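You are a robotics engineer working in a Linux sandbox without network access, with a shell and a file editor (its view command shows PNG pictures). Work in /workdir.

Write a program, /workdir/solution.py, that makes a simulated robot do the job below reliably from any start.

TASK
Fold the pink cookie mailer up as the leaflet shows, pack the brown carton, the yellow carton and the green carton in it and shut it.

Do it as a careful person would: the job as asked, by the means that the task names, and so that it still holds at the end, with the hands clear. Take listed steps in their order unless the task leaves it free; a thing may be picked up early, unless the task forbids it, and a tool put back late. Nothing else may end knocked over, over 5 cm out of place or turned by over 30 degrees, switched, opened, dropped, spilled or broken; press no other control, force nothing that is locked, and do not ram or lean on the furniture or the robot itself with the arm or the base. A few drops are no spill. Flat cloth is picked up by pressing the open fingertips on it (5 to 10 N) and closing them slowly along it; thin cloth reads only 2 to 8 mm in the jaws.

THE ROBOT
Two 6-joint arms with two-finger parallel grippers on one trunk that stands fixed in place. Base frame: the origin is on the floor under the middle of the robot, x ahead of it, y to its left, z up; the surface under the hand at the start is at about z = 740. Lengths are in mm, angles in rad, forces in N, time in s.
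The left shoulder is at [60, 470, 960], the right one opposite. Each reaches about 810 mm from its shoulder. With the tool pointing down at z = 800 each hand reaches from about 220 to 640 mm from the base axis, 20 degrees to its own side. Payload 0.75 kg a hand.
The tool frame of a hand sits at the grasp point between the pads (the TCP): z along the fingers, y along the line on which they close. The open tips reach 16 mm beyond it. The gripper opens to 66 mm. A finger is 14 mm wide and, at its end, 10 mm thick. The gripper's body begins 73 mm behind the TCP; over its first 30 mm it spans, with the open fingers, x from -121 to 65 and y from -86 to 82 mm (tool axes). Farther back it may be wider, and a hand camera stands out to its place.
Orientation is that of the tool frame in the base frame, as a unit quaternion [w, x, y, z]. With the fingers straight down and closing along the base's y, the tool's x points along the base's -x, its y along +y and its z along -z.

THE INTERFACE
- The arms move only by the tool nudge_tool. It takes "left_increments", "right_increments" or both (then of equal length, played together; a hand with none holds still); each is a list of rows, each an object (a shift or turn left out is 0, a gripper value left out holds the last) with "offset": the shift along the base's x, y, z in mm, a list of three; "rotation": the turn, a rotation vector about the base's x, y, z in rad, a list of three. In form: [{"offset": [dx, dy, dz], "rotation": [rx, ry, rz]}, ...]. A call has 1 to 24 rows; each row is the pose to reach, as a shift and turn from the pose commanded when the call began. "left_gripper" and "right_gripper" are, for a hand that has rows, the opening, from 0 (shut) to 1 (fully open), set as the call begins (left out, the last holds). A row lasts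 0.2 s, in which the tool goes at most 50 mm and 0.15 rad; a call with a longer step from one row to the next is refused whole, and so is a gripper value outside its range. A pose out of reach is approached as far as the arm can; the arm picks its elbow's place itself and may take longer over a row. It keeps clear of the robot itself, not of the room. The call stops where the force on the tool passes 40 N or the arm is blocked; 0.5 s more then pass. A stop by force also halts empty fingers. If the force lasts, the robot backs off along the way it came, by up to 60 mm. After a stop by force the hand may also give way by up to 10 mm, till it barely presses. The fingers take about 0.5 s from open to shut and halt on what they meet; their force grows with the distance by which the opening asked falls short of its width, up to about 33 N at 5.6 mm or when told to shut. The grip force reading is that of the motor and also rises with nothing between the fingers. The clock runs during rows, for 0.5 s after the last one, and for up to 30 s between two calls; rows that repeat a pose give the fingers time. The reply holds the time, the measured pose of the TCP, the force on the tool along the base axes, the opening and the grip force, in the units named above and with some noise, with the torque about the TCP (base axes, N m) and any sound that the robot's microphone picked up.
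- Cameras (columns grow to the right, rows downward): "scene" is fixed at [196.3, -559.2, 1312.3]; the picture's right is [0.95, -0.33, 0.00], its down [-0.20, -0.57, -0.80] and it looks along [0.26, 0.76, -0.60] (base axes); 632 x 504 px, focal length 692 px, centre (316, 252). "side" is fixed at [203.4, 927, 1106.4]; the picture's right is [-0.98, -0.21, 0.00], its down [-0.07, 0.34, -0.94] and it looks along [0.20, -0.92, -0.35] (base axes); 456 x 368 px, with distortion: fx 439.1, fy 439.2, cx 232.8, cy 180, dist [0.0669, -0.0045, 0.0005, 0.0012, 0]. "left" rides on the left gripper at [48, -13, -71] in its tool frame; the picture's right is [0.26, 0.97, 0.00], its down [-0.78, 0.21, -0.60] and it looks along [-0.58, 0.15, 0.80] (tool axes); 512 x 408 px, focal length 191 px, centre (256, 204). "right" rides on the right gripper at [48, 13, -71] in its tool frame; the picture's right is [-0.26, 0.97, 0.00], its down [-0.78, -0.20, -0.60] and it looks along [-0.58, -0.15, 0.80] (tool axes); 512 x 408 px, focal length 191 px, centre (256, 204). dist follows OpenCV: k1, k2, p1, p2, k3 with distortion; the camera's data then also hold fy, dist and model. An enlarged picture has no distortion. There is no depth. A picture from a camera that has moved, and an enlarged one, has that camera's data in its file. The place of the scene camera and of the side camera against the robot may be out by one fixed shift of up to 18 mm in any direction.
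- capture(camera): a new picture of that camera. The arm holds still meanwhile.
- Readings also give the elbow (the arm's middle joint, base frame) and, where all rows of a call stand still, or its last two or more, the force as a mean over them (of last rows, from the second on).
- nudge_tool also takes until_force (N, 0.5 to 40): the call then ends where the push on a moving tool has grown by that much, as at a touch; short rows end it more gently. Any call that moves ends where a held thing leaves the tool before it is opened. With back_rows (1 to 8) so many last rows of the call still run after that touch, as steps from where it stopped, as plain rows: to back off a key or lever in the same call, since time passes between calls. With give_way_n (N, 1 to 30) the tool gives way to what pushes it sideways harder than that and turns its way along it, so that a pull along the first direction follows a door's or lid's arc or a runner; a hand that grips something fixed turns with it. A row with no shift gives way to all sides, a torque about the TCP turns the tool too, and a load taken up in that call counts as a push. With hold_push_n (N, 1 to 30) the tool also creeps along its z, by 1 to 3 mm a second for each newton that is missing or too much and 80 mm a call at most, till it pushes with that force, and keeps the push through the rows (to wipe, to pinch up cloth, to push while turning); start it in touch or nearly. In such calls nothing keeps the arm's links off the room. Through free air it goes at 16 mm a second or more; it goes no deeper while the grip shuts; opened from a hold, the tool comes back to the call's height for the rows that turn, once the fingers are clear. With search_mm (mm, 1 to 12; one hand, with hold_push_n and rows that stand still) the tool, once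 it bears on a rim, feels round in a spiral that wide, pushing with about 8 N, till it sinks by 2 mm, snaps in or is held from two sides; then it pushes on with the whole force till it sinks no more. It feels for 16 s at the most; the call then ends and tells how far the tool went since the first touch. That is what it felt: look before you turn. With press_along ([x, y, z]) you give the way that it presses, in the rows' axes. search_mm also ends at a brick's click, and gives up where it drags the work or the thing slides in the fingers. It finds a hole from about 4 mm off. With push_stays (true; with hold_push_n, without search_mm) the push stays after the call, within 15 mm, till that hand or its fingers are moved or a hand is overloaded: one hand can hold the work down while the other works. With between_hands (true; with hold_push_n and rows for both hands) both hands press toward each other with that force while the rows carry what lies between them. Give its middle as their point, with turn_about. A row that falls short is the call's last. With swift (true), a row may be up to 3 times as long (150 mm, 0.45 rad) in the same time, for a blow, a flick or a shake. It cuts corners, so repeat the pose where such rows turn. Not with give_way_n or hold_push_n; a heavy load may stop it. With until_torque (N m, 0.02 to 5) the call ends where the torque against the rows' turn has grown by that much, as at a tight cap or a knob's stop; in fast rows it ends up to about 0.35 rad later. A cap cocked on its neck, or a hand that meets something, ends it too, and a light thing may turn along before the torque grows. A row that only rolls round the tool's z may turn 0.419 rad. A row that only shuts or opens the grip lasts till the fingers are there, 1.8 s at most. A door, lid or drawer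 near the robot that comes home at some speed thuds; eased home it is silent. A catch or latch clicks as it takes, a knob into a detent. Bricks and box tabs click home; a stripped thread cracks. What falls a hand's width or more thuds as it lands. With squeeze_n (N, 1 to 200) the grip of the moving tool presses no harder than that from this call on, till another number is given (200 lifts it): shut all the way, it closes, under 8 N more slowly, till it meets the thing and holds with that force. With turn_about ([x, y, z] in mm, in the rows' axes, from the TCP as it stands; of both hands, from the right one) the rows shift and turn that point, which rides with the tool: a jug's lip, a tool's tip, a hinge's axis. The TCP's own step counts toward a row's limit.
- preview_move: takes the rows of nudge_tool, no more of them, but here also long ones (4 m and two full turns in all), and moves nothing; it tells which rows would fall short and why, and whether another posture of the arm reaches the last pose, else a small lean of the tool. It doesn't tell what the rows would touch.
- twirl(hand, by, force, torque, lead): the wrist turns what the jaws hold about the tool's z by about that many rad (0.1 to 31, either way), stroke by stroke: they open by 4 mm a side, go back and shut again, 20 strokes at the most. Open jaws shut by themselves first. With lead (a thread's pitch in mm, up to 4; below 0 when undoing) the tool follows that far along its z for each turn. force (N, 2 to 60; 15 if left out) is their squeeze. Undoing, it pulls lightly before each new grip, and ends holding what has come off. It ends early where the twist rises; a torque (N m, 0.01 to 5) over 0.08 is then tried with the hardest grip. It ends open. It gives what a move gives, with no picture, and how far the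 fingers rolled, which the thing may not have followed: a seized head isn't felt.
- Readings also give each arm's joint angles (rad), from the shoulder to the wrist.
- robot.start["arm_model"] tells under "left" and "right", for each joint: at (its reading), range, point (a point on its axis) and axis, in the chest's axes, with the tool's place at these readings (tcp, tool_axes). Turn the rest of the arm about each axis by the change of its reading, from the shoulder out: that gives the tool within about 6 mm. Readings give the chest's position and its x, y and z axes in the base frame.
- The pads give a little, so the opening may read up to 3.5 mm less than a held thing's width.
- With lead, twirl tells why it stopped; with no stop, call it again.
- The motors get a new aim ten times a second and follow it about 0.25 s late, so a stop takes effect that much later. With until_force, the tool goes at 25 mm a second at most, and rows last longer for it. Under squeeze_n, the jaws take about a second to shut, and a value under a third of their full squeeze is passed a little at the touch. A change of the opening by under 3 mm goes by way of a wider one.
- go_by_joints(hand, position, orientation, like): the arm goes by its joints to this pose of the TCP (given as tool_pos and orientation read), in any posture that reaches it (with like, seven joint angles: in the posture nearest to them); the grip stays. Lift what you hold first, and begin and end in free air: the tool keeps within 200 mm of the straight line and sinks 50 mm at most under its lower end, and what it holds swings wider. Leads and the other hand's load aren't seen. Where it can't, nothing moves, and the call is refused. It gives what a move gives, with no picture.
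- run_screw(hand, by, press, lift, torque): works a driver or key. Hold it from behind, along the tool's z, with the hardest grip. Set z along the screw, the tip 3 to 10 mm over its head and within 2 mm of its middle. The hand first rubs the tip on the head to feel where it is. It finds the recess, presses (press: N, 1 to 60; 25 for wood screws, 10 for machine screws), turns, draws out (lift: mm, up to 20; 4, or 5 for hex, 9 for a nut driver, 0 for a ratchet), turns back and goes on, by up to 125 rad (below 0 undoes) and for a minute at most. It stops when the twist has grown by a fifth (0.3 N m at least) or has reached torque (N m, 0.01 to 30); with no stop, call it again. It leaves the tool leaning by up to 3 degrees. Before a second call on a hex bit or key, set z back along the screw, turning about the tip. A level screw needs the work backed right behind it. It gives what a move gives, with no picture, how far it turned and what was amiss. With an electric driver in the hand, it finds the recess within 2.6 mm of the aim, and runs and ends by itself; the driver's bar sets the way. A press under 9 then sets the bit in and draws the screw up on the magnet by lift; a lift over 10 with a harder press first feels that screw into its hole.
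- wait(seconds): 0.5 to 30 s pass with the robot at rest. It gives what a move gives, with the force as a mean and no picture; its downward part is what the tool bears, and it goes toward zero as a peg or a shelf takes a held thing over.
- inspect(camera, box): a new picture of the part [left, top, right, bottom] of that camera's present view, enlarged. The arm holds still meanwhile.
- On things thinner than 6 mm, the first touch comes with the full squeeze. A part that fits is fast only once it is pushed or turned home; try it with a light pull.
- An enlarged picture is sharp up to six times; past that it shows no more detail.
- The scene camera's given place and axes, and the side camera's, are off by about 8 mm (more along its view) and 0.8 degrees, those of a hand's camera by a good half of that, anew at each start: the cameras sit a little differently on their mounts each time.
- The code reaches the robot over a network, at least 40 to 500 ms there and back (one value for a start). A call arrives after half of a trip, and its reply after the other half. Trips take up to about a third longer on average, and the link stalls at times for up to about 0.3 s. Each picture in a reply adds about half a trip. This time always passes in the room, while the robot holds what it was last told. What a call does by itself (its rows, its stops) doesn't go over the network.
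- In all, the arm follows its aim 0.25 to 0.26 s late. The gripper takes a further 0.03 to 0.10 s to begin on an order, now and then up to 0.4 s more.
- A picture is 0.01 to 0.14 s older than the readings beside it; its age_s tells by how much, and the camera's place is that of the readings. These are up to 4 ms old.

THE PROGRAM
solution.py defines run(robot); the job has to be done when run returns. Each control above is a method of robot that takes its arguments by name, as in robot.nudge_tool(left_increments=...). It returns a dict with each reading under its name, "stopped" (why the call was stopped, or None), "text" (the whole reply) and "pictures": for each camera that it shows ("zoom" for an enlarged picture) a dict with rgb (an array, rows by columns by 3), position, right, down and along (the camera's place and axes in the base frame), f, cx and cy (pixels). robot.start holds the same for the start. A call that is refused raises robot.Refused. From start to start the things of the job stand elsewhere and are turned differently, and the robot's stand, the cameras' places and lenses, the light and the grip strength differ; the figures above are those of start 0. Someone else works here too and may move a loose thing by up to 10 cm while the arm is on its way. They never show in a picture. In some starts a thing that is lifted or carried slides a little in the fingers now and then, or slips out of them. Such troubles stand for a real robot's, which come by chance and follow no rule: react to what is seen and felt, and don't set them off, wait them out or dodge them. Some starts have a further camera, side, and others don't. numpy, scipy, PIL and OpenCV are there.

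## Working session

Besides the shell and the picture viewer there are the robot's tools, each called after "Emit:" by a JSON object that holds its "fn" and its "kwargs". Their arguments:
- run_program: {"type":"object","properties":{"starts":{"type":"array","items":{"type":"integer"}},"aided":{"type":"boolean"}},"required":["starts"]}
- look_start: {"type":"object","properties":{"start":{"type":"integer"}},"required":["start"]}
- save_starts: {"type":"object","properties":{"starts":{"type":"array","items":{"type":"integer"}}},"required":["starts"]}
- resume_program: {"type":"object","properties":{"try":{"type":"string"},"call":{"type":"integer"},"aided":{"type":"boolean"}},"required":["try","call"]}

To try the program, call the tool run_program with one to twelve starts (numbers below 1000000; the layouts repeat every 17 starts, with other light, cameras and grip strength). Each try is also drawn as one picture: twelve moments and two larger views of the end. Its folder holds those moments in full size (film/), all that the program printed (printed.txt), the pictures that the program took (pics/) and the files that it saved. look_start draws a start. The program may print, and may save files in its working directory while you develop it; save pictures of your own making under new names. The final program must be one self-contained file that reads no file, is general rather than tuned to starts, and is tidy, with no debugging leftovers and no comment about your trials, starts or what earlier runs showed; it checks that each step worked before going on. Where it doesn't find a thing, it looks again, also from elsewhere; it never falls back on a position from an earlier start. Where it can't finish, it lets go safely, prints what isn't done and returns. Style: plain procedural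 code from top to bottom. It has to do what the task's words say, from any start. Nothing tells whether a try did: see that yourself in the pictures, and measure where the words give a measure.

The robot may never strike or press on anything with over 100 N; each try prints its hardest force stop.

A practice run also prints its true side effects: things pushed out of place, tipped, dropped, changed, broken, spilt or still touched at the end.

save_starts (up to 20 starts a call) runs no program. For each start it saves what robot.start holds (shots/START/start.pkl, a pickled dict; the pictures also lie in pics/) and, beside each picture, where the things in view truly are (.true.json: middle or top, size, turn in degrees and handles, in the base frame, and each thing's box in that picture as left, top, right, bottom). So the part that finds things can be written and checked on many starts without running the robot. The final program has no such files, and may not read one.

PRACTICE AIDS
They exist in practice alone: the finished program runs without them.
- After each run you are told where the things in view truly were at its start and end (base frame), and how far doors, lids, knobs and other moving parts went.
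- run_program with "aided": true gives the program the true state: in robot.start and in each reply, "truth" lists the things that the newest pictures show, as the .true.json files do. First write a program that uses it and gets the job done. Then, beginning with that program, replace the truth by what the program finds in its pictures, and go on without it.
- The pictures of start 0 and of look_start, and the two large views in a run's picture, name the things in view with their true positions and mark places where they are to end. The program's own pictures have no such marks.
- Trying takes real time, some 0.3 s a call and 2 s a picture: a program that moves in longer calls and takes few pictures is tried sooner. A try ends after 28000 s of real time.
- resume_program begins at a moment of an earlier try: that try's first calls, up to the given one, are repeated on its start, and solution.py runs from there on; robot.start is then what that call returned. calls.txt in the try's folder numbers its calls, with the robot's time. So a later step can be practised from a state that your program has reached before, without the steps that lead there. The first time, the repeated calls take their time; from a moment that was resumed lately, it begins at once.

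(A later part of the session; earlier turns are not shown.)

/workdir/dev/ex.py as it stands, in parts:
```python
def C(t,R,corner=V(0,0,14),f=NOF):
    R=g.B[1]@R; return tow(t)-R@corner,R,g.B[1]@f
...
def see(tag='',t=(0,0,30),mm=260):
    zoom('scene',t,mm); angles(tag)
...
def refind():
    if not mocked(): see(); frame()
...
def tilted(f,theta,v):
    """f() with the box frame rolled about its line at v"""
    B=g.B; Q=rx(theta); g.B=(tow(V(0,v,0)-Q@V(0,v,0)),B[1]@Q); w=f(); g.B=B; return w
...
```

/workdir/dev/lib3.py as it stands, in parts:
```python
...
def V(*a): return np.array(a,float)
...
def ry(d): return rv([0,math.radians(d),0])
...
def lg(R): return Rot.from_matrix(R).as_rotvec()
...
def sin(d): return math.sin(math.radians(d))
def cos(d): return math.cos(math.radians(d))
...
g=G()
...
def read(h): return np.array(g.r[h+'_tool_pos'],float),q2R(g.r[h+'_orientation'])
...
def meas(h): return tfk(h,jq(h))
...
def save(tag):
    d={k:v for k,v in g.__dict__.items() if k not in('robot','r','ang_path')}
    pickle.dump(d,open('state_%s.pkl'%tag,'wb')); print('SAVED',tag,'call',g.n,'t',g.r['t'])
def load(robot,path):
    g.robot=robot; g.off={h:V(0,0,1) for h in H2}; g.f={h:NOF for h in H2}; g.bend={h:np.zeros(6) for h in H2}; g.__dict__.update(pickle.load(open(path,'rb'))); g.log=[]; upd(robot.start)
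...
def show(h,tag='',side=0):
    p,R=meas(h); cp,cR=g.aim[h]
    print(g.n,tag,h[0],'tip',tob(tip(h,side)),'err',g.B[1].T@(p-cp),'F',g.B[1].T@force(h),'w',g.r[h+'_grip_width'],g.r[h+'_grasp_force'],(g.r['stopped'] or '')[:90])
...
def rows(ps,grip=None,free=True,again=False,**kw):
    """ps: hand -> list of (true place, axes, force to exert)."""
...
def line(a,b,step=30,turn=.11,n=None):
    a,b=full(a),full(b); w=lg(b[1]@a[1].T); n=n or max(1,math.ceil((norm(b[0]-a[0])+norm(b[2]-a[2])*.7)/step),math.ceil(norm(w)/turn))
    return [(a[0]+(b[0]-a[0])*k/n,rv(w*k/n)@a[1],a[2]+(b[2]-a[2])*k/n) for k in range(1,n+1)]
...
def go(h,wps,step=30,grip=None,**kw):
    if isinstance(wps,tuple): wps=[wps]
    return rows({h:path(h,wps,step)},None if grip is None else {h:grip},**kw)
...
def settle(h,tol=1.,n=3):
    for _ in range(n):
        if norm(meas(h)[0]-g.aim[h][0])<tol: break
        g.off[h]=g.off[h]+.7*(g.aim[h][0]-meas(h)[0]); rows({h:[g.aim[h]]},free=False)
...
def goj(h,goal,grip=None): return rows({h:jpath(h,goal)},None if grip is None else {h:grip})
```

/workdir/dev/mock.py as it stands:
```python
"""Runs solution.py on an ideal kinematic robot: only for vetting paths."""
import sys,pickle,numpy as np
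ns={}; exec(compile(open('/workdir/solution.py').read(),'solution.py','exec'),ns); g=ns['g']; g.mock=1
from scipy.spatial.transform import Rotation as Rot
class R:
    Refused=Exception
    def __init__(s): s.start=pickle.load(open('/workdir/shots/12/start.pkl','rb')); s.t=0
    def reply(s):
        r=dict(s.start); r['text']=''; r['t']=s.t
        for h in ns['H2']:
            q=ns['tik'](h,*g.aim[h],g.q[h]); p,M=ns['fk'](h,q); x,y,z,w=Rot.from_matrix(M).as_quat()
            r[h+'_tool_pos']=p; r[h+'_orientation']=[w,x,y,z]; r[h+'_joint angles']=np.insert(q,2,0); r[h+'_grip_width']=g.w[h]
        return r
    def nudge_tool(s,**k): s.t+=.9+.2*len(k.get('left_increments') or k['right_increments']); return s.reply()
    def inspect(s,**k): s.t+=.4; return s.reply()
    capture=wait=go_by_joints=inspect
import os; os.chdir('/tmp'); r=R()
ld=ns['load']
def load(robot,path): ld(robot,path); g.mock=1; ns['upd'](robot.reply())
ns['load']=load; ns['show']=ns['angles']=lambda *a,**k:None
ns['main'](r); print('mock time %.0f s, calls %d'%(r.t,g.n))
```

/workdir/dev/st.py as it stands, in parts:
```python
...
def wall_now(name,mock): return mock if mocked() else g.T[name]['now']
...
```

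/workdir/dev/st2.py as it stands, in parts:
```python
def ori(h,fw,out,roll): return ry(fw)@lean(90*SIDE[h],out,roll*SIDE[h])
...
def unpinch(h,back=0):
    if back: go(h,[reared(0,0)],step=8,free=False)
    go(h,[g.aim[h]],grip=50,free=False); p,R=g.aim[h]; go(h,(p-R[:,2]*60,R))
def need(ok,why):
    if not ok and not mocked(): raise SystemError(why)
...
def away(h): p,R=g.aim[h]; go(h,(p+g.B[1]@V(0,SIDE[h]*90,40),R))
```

View /workdir/v/a.png

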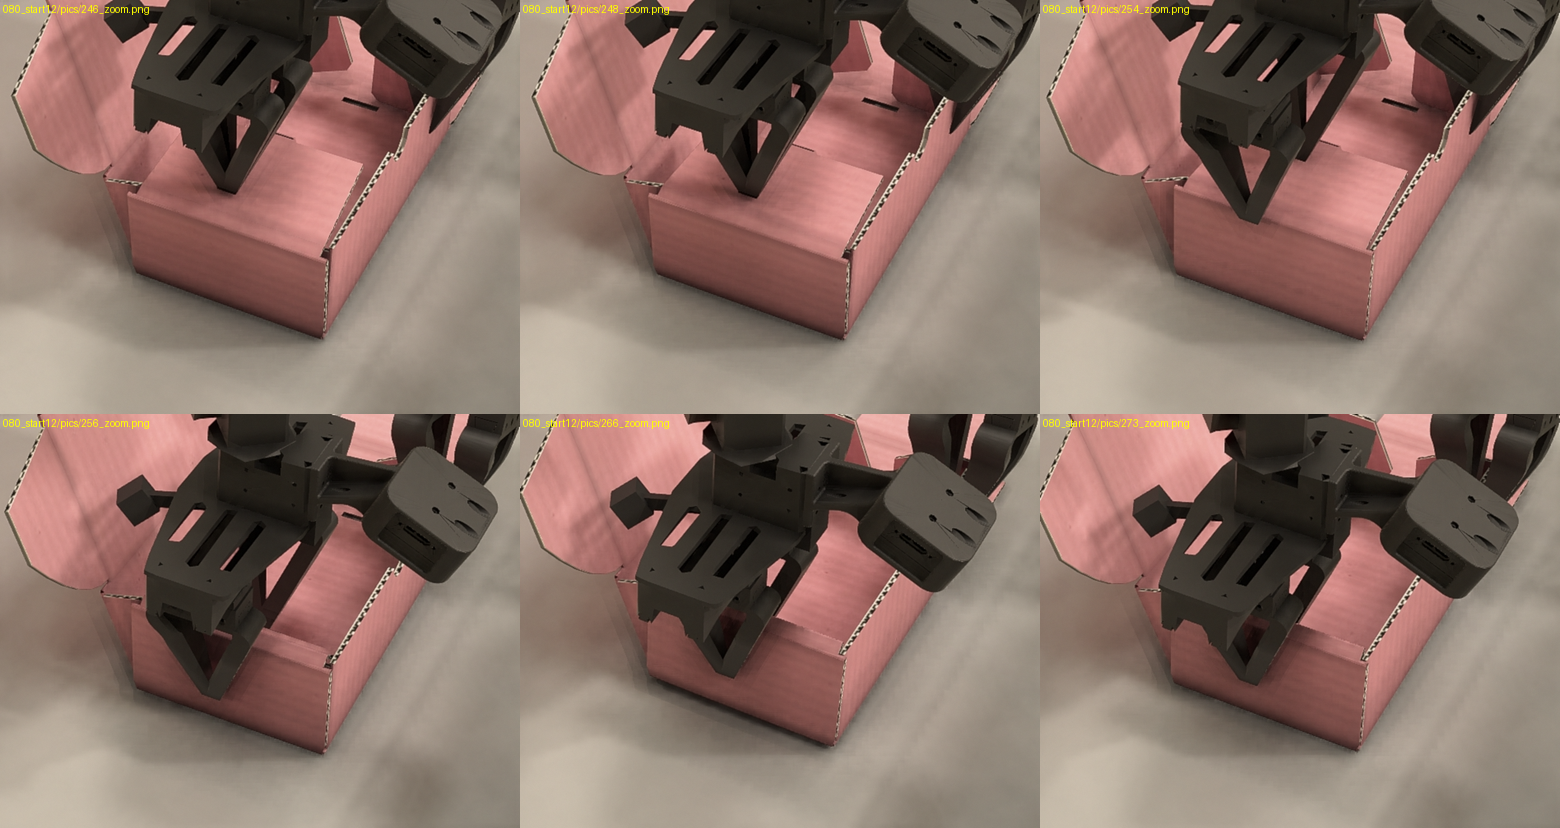

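```bash
cd /workdir/dev; cat > st3.py <<'EOF'
def grasped(h,wall=90):
    Q=ry(wall-90); return C(V(-51.4,0,1.35)+Q@V(0,SIDE[h]*55,g.grip),Q@ori(h,0,20,90))
def TS(h,vv,z,t=0,fz=0,fw=0,u=2): return C(V(u,SIDE[h]*vv,z),ori(h,fw,t,-(180-2*min(t,45))),f=-Z*fz)
def side_wall2(h,pivot=213,tilt=10,fw=0):
    s=SIDE[h]; o=OTHER[h]; g.what='side'; S=h[0].upper(); near=((0,60*s,40),130)
    def T(vv,z,t=0,fz=0): return TS(h,vv,z,t,fz,fw*(1-t/45),2+fw*.7*(1-t/45)*min(z,60)/60)
    def roll(k): return tilted(lambda:grasped(o),s*k,-s*pivot)
    def A(b,r,t): return T(93+r*cos(b),1+r*sin(b),t)
    goj(h,T(265,90,45),grip=0)
    go(o,[roll(k) for k in np.linspace(0,tilt,4)],step=10,free=False); see('tilted')
    go(h,[T(240,35,45),T(192,30,45)],step=15)
    rows({h:line(T(192,30,45),A(22,90,45),n=8),o:[roll(k) for k in np.linspace(tilt,0,9)[1:]]},free=False); see('down')
    g.ang_path=lambda k:{'outer'+S:min(90,25+80*k)}
    go(h,[A(*w) for w in ((40,88,45),(55,88,45),(70,88,30),(85,88,12),(95,86,0))],step=8,free=False); see('swept',*near)
    need(g.T[h+' outer wall']['now']>72,'outer wall'); g.ang['top'+S]=80
    go(h,[T(82,75),T(82,64,0,3),T(82,61,0,12),T(82,61,0,12),T(82,64)],step=5,free=False); see('pressed',*near)
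    go(h,line(T(82,64),T(100,63),n=3),grip=52,step=50,free=False)
    go(h,[T(74,60)],step=8,free=False); see('roll',*near)
    g.ang['inner'+S]=80
    go(h,[T(74,18)],step=8,free=False); see('down',*near); show(h); save('rolled'+S)
def cornered(h,w,out=0,fz=0):
    Q=ry(90-w); R=Q@ori(h,0,50,-90); return C(V(51.4,0,1.35)+Q@V(-23,SIDE[h]*80,22)-R[:,2]*out,R,f=-Z*fz)
def corner(h,w):
    g.what='corner'; goj(h,cornered(h,w,70),grip=66); go(h,cornered(h,w,25),step=15); settle(h); go(h,cornered(h,w),step=8); see('at corner')
    go(h,[cornered(h,w)],grip=0,squeeze_n=20,free=False); show(h,'corner')
    g.ang_path=lambda k:{'back':w+(88-w)*k}
    go(h,[cornered(h,b,0,2) for b in np.linspace(w,92,6)],step=6,free=False); see('upright'); show(h)
def side_click(h,fw=-12):
    s=SIDE[h]; S=h[0].upper(); near=((0,60*s,40),130); g.ang['inner'+S]=100
    def T(vv,z,fz=0): return TS(h,vv,z,0,fz,fw,0)
    for w,c in ((22,85),(0,90)):
        go(h,T(c,18),grip=w,step=3,free=False); see('shut %d'%w,*near); show(h)
    save('shut'+S)
    go(h,[T(90,18)],grip=0,squeeze_n=14,free=False); show(h)
    for f in (5,12,18): go(h,[T(90,16,f)],free=False); see('push %d'%f,*near); show(h)
    go(h,[T(89,18)],grip=40,squeeze_n=200,free=False); see('let go',*near)
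EOF
cat > e.py <<'EOF'
def main(robot):
    load(robot,'/workdir/runs/076_start12/state_carried.pkl'); g.leaf=600
    side_wall2('left'); go('left',TS('left',78,18,0,0,-12,0),grip=40,step=4,free=False)
    unpinch('right'); away('right'); refind(); save('caged'); corner('right',wall_now('back wall',68)); save('corner')
    side_click('left'); save('sideL')
EOF
./mk.sh lib3.py model.py vis1.py cal2.py coll.py ex.py st.py st2.py st3.py e.py; python3 mock.py 2>&1 | grep -E 'VET|REACH|mock|Err' | sed -E 's/ [lr]:(tip|finger)-(inner|outer|top|front)[LR]? -?[0-9]+@[0-9/]+//g'
```

```text
   VET 183 side r:finger-fearR 0@0/4
   VET 186 side r:finger-fearR 0@7/8
   VET 188 side
   VET 191 side
   VET 193 side
   VET 194 side
   VET 196 side l:tip-bearL 1@5/6 l:finger-bearL 1@5/6 l:finger-fearL 2@5/6
   VET 198 side l:finger-fearL -5@1/2 l:tip-bearL 2@0/2 l:tip-fearL 2@1/2
   VET 199 side r:finger-fearR 2@0/1
   VET 200 side
   VET 205 corner r:body-wingR -2@3/4 r:rail-wingR 3@3/4
   VET 207 corner r:finger-back 3@0/1 r:tip-bearR -2@0/1 r:finger-bearR -6@0/1 r:finger-wingR -5@0/1 r:rail-wingR 3@0/1 r:body-wingR -2@0/1
   VET 208 corner r:finger-back -0@0/6 r:tip-bearR -2@2/6 r:finger-bearR -7@4/6 r:finger-wingR -9@0/6 r:rail-wingR 3@2/6 r:body-wingR -2@2/6
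   VET 210 corner l:tip-fearL 2@2/3 l:finger-fearL -5@2/3 l:tip-bearL -2@1/3 l:finger-bearL -1@0/3
   VET 212 corner l:finger-fearL -5@1/2 l:finger-bearL -1@1/2 l:tip-bearL 1@1/2
   VET 214 corner l:finger-fearL -5@0/1 l:tip-bearL 1@0/1 l:finger-bearL -1@0/1
   VET 215 corner l:finger-fearL -5@0/1 l:tip-bearL 1@0/1 l:finger-bearL -2@0/1
   VET 217 corner l:finger-fearL -5@0/1 l:tip-bearL 1@0/1 l:finger-bearL -2@0/1
   VET 219 corner l:finger-fearL -5@0/1 l:tip-bearL 1@0/1 l:finger-bearL -2@0/1
mock time 66 s, calls 223
```

```bash
cd /workdir/dev; sed -i 's/R=Q@ori(h,0,50,-90); return C(V(51.4,0,1.35)+Q@V(-23,SIDE\[h\]\*80,22)/R=Q@ori(h,0,55,-90); return C(V(51.4,0,1.35)+Q@V(-23,SIDE[h]*80,22)/' st3.py; ./mk.sh lib3.py model.py vis1.py cal2.py coll.py ex.py st.py st2.py st3.py e.py; python3 mock.py 2>&1 | grep -E 'VET|REACH|mock|Err' | grep -E 'corner r|REACH|Err'
```

```text
   VET 207 corner r:tip-bearR -2@0/1 r:finger-bearR -6@0/1 r:finger-wingR -5@0/1
   VET 208 corner r:finger-back 1@0/6 r:tip-bearR -2@1/6 r:finger-bearR -7@4/6 r:finger-wingR -6@0/6
```

Emit:
{"fn": "resume_program", "kwargs": {"try": "076_start12", "call": 181, "aided": true}}

```text
start 12: the program ran to its end; ended at 577 s after 45 calls; force stops 0; side effects: order box back is still touched; order box right dust is still touched; order box right back ear is still touched; order box left inner is still touched; picture: runs/081_start12/film.png
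truly, at the start (base frame, mm): pink cookie mailer middle [359.0, 110.0, 741.0], turned -81.0 degrees; brown carton middle [499.0, -126.0, 754.0], turned -180.0 degrees; pink cookie mailer inside top [363.0, 111.0, 743.0], turned -81.0 degrees; yellow carton middle [381.0, -163.0, 754.0], turned 39.0 degrees; green carton middle [273.0, -218.0, 754.0], turned 24.0 degrees; orange star disc middle [368.0, -436.0, 760.0], turned -90.0 degrees; blue clover disc middle [448.0, -436.0, 760.0], turned -90.0 degrees; pink cookie mailer right inner wall middle [386.0, -74.0, 741.0], turned to -0.0 degrees (shut 90.0, open 0.0); wooden disc rest middle [368.0, -436.0, 749.0], turned -90.0 degrees; yellow flower disc middle [288.0, -436.0, 760.0], turned -90.0 degrees; pink cookie mailer right wall top middle [382.0, -43.0, 741.0], turned to -0.0 degrees (shut 90.0, open 0.0); pink cookie mailer front wall middle [279.0, 99.0, 741.0], turned to 0.0 degrees (shut 90.0, open 0.0); red press knob middle [543.0, -436.0, 754.0], turned -90.0 degrees; pink cookie mailer left front ear middle [264.0, 210.0, 741.0], turned to -0.0 degrees (shut 90.0, open 0.0); pink cookie mailer right outer wall middle [377.0, -11.0, 741.0], turned to -0.0 degrees (shut 90.0, open 0.0); pink cookie mailer right front ear middle [297.0, -12.0, 741.0], turned to -0.0 degrees (shut 90.0, open 0.0)
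truly, at the end (base frame, mm): pink cookie mailer middle [368.0, 34.0, 742.0], turned -91.0 degrees; brown carton middle [488.0, -84.0, 754.0], turned -170.0 degrees; yellow carton middle [498.0, -194.0, 754.0], turned 6.0 degrees; green carton middle [269.0, -226.0, 754.0], turned 31.0 degrees; pink cookie mailer right back ear middle [399.0, -62.0, 772.0], turned to 77.1 degrees (shut 90.0, open 0.0); pink cookie mailer left outer wall middle [370.0, 128.0, 771.0], turned to 88.2 degrees (shut 90.0, open 0.0); pink cookie mailer left inner wall middle [370.0, 111.0, 778.0], turned to 97.5 degrees (shut 90.0, open 0.0); pink cookie mailer left front ear middle [340.0, 124.0, 770.0], turned to 89.3 degrees (shut 90.0, open 0.0); pink cookie mailer left wall top middle [370.0, 125.0, 802.0], turned to 60.8 degrees (shut 90.0, open 0.0); pink cookie mailer left back ear middle [402.0, 123.0, 772.0], turned to 89.1 degrees (shut 90.0, open 0.0); pink cookie mailer right outer wall middle [365.0, -89.0, 742.0], turned to 0.8 degrees (shut 90.0, open 0.0); pink cookie mailer right front ear middle [336.0, -58.0, 770.0], turned to 85.0 degrees (shut 90.0, open 0.0); pink cookie mailer right wall top middle [365.0, -121.0, 743.0], turned to 1.1 degrees (shut 90.0, open 0.0); pink cookie mailer right lid wing middle [426.0, -71.0, 850.0], turned to 3.3 degrees (shut 90.0, open 0.0); pink cookie mailer back wall middle [423.0, 32.0, 771.0], turned to 83.9 degrees (shut 90.0, open 0.0); pink cookie mailer front wall middle [316.0, 35.0, 770.0], turned to 88.5 degrees (shut 90.0, open 0.0)
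truly, parts that move: pink cookie mailer right inner wall turns from 90 (shut) to 0 (open) degrees: -0 at the start, -0 to 1.7 on the way, 1.2 at the end; pink cookie mailer right wall top turns from 90 (shut) to 0 (open) degrees: -0 at the start, -0 to 2.3 on the way, 1.1 at the end; pink cookie mailer front wall turns from 90 (shut) to 0 (open) degrees: 0 at the start, 0 to 91.6 on the way, 88.5 at the end; pink cookie mailer left front ear turns from 90 (shut) to 0 (open) degrees: -0 at the start, -0 to 90.2 on the way, 89.3 at the end; pink cookie mailer right outer wall turns from 90 (shut) to 0 (open) degrees: -0 at the start, -0 to 5 on the way, 0.8 at the end; pink cookie mailer right front ear turns from 90 (shut) to 0 (open) degrees: -0 at the start, -0 to 85.2 on the way, 85 at the end; pink cookie mailer right back ear turns from 90 (shut) to 0 (open) degrees: 85 at the start, 77.1 to 85 on the way, 77.1 at the end; pink cookie mailer back wall turns from 90 (shut) to 0 (open) degrees: 70 at the start, 68.7 to 84.3 on the way, 83.9 at the end
185 tilted ANG bw=70 fw=83 lbe=85? lfe=87 rbe=85 rfe=85 row=5 [371.0, 25.0, 771.0] 1.0 13
188 down ANG bw=70 fw=90 lbe=86 lfe=87 liw=12 low=21 lwt=13 rbe=85 rfe=85 [372.0, 24.0, 742.0] 1.0 0
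191 swept ANG bw=70? fw=90 lbe=90 lfe=90 liw=12 low=90 lwt=16 rbe=85 rfe=85 [371.0, 26.0, 742.0] 1.0 0
193 pressed ANG bw=70 fw=90 lbe=88 lfe=89 liw=14 low=85 lwt=72 rbe=85 rfe=85 [370.0, 27.0, 742.0] 1.0 0
196 roll ANG bw=70 fw=90 lbe=108 lfe=90 liw=18 low=90 lwt=74 rbe=85 rfe=85 [370.0, 27.0, 742.0] 1.0 0
198 down ANG bw=69 fw=90 lbe=88 lfe=89 liw=77 low=88 lwt=60 rbe=85 rfe=85 [370.0, 27.0, 742.0] 1.0 0
198  l tip [ 2.7 73.4 20.3] err [ 0.7 -0.7  2.3] F [ 1.4 -1.3  2.3] w 52.0 0.5 
SAVED rolledL call 198 t 539.0
203  ANG bw=69 fw=90 lbe=89 lfe=89 liw=95 low=88 lwt=53 rbe=85? rfe=85 [368.0, 30.0, 743.0] 3.0 1
SAVED caged call 203 t 545.6
210 at corner ANG bw=69? fw=89 lbe=89 lfe=89 liw=94 low=88 lwt=53 rbe=85 rfe=85 [367.0, 30.0, 745.0] 2.0 2
211 corner r tip [ 39.2 -78.5  35. ] err [1.1 1.3 4.7] F [3.2 0.2 9.3] w 47.7 17.7 
213 upright ANG bw=82 fw=89? lbe=89 lfe=89 liw=91 low=88 lwt=56 rbe=81 rfe=85 rlw=8 [366.0, 29.0, 745.0] 2.0 2
213  r tip [ 28.8 -79.5  28.5] err [1.  0.4 5.9] F [ 3.1  1.5 -0.6] w 49.8 20.2 
SAVED corner call 213 t 564.6
215 shut 22 ANG bw=83 fw=89? lbe=89 lfe=89 liw=98 low=89 lwt=68 rbe=80 rfe=85 rlw=6 [365.0, 31.0, 743.0] 1.0 1
215  l tip [ 0.6 84.3 20. ] err [ 0.6 -0.7  2. ] F [ 3.5 -6.4 -2.8] w 21.6 0.6 
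217 shut 0 ANG bw=84 fw=89? lbe=90 lfe=90 liw=112 low=90 lwt=68 rbe=80 rfe=85 rlw=5 [365.0, 31.0, 743.0] 1.0 0
217  l tip [ 0.2 89.6 18.4] err [ 0.3 -0.4  0.4] F [ 3.5 -6.8  0. ] w 8.5 32.9 
SAVED shutL call 217 t 568.4
218  l tip [ 0.8 89.6 19. ] err [ 0.7 -0.4  1. ] F [ 3.5 -6.7  0.9] w 8.9 14.0 
220 push 5 ANG bw=84 fw=89? lbe=90 lfe=90 liw=111 low=90 lwt=69 rbe=80 rfe=85 rlw=5 [364.0, 31.0, 742.0] 1.0 0
220  l tip [ 0.6 89.6 17.4] err [ 0.5 -0.3  1.4] F [-0.1 -1.6  8.5] w 8.9 14.6 
222 push 12 ANG bw=84 fw=89? lbe=90 lfe=90 liw=111 low=90 lwt=69 rbe=80 rfe=85 rlw=5 [364.0, 31.0, 742.0] 1.0 0
222  l tip [ 0.5 89.8 17.4] err [ 0.5 -0.2  1.4] F [ 0.1 -1.5 15.6] w 8.9 14.0 
224 push 18 ANG bw=84 fw=89? lbe=90 lfe=90 liw=109 low=90 lwt=71 rbe=80 rfe=85 rlw=5 [364.0, 31.0, 742.0] 1.0 0
224  l tip [ 0.3 89.6 17.3] err [ 0.3 -0.3  1.3] F [ 3.1 -4.6 18.4] w 9.0 15.1 
226 let go ANG bw=84 fw=89? lbe=89 lfe=89 liw=98 low=88 lwt=61 rbe=77 rfe=85 rlw=3 [368.0, 34.0, 742.0] -1.0 0
SAVED sideL call 226 t 576.9
```

```bash
cd /workdir/dev; python3 - <<'EOF'
s=open('st3.py').read()
i=s.index('def side_click')
s=s[:i]+'''def side_click(h,fw=-12):
    s=SIDE[h]; S=h[0].upper(); near=((0,60*s,40),130); g.ang['inner'+S]=100
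    def T(vv,z,fz=0): return TS(h,vv,z,0,fz,fw,0)
    def step(w,*t): go(h,T(*t),grip=w,step=2,free=False); see('%d %s'%(w,t),*near); show(h)
    step(40,79,32); step(22,85,28,3); step(13,88,22,6); step(9,90,16,10); step(9,90,11,12); step(0,90,11,5)
    go(h,[T(89,12)],grip=40,free=False); see('let go',*near)
'''
open('st3.py','w').write(s)
EOF
cat > e.py <<'EOF'
def main(robot):
    load(robot,'/workdir/runs/081_start12/state_corner.pkl'); g.leaf=600; see('start')
    side_click('left'); save('sideL')
EOF
./mk.sh lib3.py model.py vis1.py cal2.py coll.py ex.py st.py st2.py st3.py e.py; python3 mock.py 2>&1 | grep -E 'VET|REACH|mock|Err' | sed -E 's/ [lr]:(tip|finger)-(inner|outer|top|front|fear|bear)[LR]? -?[0-9]+@[0-9/]+//g'
```

```text
   VET 214 corner
   VET 216 corner
   VET 218 corner
   VET 220 corner
   VET 222 corner
   VET 224 corner
   VET 226 corner
mock time 16 s, calls 228
```

Emit:
{"fn": "resume_program", "kwargs": {"try": "081_start12", "call": 213, "aided": true}}

```text
start 12: the program ran to its end; ended at 583 s after 16 calls; force stops 0; side effects: order box back is still touched; order box right dust is still touched; order box right back ear is still touched; order box left inner is still touched; picture: runs/082_start12/film.png
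truly, at the start (base frame, mm): pink cookie mailer middle [359.0, 110.0, 741.0], turned -81.0 degrees; brown carton middle [499.0, -126.0, 754.0], turned -180.0 degrees; pink cookie mailer inside top [363.0, 111.0, 743.0], turned -81.0 degrees; yellow carton middle [381.0, -163.0, 754.0], turned 39.0 degrees; green carton middle [273.0, -218.0, 754.0], turned 24.0 degrees; orange star disc middle [368.0, -436.0, 760.0], turned -90.0 degrees; blue clover disc middle [448.0, -436.0, 760.0], turned -90.0 degrees; pink cookie mailer right inner wall middle [386.0, -74.0, 741.0], turned to -0.0 degrees (shut 90.0, open 0.0); wooden disc rest middle [368.0, -436.0, 749.0], turned -90.0 degrees; yellow flower disc middle [288.0, -436.0, 760.0], turned -90.0 degrees; pink cookie mailer right wall top middle [382.0, -43.0, 741.0], turned to -0.0 degrees (shut 90.0, open 0.0); pink cookie mailer front wall middle [279.0, 99.0, 741.0], turned to 0.0 degrees (shut 90.0, open 0.0); red press knob middle [543.0, -436.0, 754.0], turned -90.0 degrees; pink cookie mailer left front ear middle [264.0, 210.0, 741.0], turned to -0.0 degrees (shut 90.0, open 0.0); pink cookie mailer right outer wall middle [377.0, -11.0, 741.0], turned to -0.0 degrees (shut 90.0, open 0.0); pink cookie mailer right front ear middle [297.0, -12.0, 741.0], turned to -0.0 degrees (shut 90.0, open 0.0)
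truly, at the end (base frame, mm): pink cookie mailer middle [374.0, 33.0, 745.0], turned -92.0 degrees; brown carton middle [487.0, -84.0, 754.0], turned -170.0 degrees; yellow carton middle [498.0, -194.0, 754.0], turned 6.0 degrees; green carton middle [269.0, -226.0, 754.0], turned 31.0 degrees; pink cookie mailer right back ear middle [404.0, -63.0, 779.0], turned to 75.7 degrees (shut 90.0, open 0.0); pink cookie mailer left inner wall middle [376.0, 109.0, 781.0], turned to 94.0 degrees (shut 90.0, open 0.0); pink cookie mailer left outer wall middle [377.0, 128.0, 772.0], turned to 87.9 degrees (shut 90.0, open 0.0); pink cookie mailer left wall top middle [376.0, 127.0, 803.0], turned to 56.0 degrees (shut 90.0, open 0.0); pink cookie mailer left front ear middle [347.0, 125.0, 770.0], turned to 89.2 degrees (shut 90.0, open 0.0); pink cookie mailer left back ear middle [410.0, 123.0, 775.0], turned to 88.9 degrees (shut 90.0, open 0.0); pink cookie mailer right outer wall middle [370.0, -90.0, 749.0], turned to 0.8 degrees (shut 90.0, open 0.0); pink cookie mailer right front ear middle [340.0, -57.0, 775.0], turned to 85.0 degrees (shut 90.0, open 0.0); pink cookie mailer right wall top middle [368.0, -122.0, 750.0], turned to 1.1 degrees (shut 90.0, open 0.0); pink cookie mailer right lid wing middle [433.0, -70.0, 857.0], turned to 5.2 degrees (shut 90.0, open 0.0); pink cookie mailer front wall middle [321.0, 35.0, 772.0], turned to 88.3 degrees (shut 90.0, open 0.0); pink cookie mailer back wall middle [430.0, 31.0, 775.0], turned to 80.4 degrees (shut 90.0, open 0.0)
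truly, parts that move: pink cookie mailer right inner wall turns from 90 (shut) to 0 (open) degrees: -0 at the start, -0 to 1.7 on the way, 1.2 at the end; pink cookie mailer right wall top turns from 90 (shut) to 0 (open) degrees: -0 at the start, -0 to 2.3 on the way, 1.1 at the end; pink cookie mailer front wall turns from 90 (shut) to 0 (open) degrees: 0 at the start, 0 to 90.5 on the way, 88.3 at the end; pink cookie mailer left front ear turns from 90 (shut) to 0 (open) degrees: -0 at the start, -0 to 90.2 on the way, 89.2 at the end; pink cookie mailer right outer wall turns from 90 (shut) to 0 (open) degrees: -0 at the start, -0 to 5 on the way, 0.8 at the end; pink cookie mailer right front ear turns from 90 (shut) to 0 (open) degrees: -0 at the start, -0 to 85.2 on the way, 85 at the end; pink cookie mailer right back ear turns from 90 (shut) to 0 (open) degrees: 85 at the start, 75.7 to 85.4 on the way, 75.7 at the end; pink cookie mailer back wall turns from 90 (shut) to 0 (open) degrees: 70 at the start, 68.5 to 80.6 on the way, 80.4 at the end
214 start ANG bw=82 fw=89 lbe=91 lfe=89 liw=90 low=89 lwt=57 rbe=81 rfe=85 rlw=11 [368.0, 29.0, 746.0] 2.0 4
216 40 (79, 32) ANG bw=82? fw=89 lbe=89 lfe=89 liw=84 low=88 lwt=58 rbe=78 rfe=85 rlw=8 [369.0, 33.0, 745.0] 0.0 4
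216  l tip [-0.7 79.3 31.1] err [-0.6  0.2 -0.8] F [ 1.2 -2.3 -3. ] w 39.6 0.3 
218 22 (85, 28, 3) ANG bw=78 fw=89? lbe=90 lfe=89 liw=100 low=90 lwt=61 rbe=78 rfe=85 rlw=7 [370.0, 32.0, 745.0] 0.0 3
218  l tip [ 1.2 83.9 30.7] err [ 1.2 -1.1  2.7] F [ 2.3 -4.6  2.8] w 19.4 1.9 
   > stopped in row 4 (left hand): the held thing left the tool; the commanded pose is now the measured one
221 13 (88, 22, 6) ANG bw=79 fw=89? lbe=90 lfe=90 liw=119 low=90 lwt=55 rbe=77 rfe=85 rlw=6 [371.0, 32.0, 745.0] -1.0 3
221  l tip [ 1.8 87.7 26.5] err [ 1.9 -0.2  4.5] F [ 1.1 -1.7  2.5] w 15.8 1.2 
223 9 (90, 16, 10) ANG bw=79 fw=89? lbe=90 lfe=90 liw=120 low=90 lwt=60 rbe=78 rfe=85 rlw=7 [371.0, 31.0, 745.0] 0.0 2
223  l tip [ 2.9 88.9 24.5] err [ 2.8 -1.   8.5] F [-0.4 -0.7 11. ] w 9.2 8.8 
225 9 (90, 11, 12) ANG bw=80 fw=89? lbe=90 lfe=90 liw=118 low=90 lwt=62 rbe=78 rfe=85 rlw=6 [371.0, 30.0, 745.0] -1.0 2
225  l tip [ 3.4 89.  22.8] err [ 3.3 -0.9 11.7] F [-0.1  0.7 13.3] w 9.5 9.9 
227 0 (90, 11, 5) ANG bw=81 fw=89? lbe=90 lfe=90 liw=118 low=90 lwt=62 rbe=78 rfe=85 rlw=7 [374.0, 28.0, 746.0] 0.0 1
227  l tip [ 5.2 85.8 22.8] err [ 5.  -4.  11.8] F [-1.4  1.2 -1. ] w 8.5 31.6 
229 let go ANG bw=81? fw=88 lbe=89 lfe=89 liw=94 low=88 lwt=56 rbe=76 rfe=85 rlw=5 [374.0, 33.0, 745.0] -2.0 2
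SAVED sideL call 229 t 582.0
```

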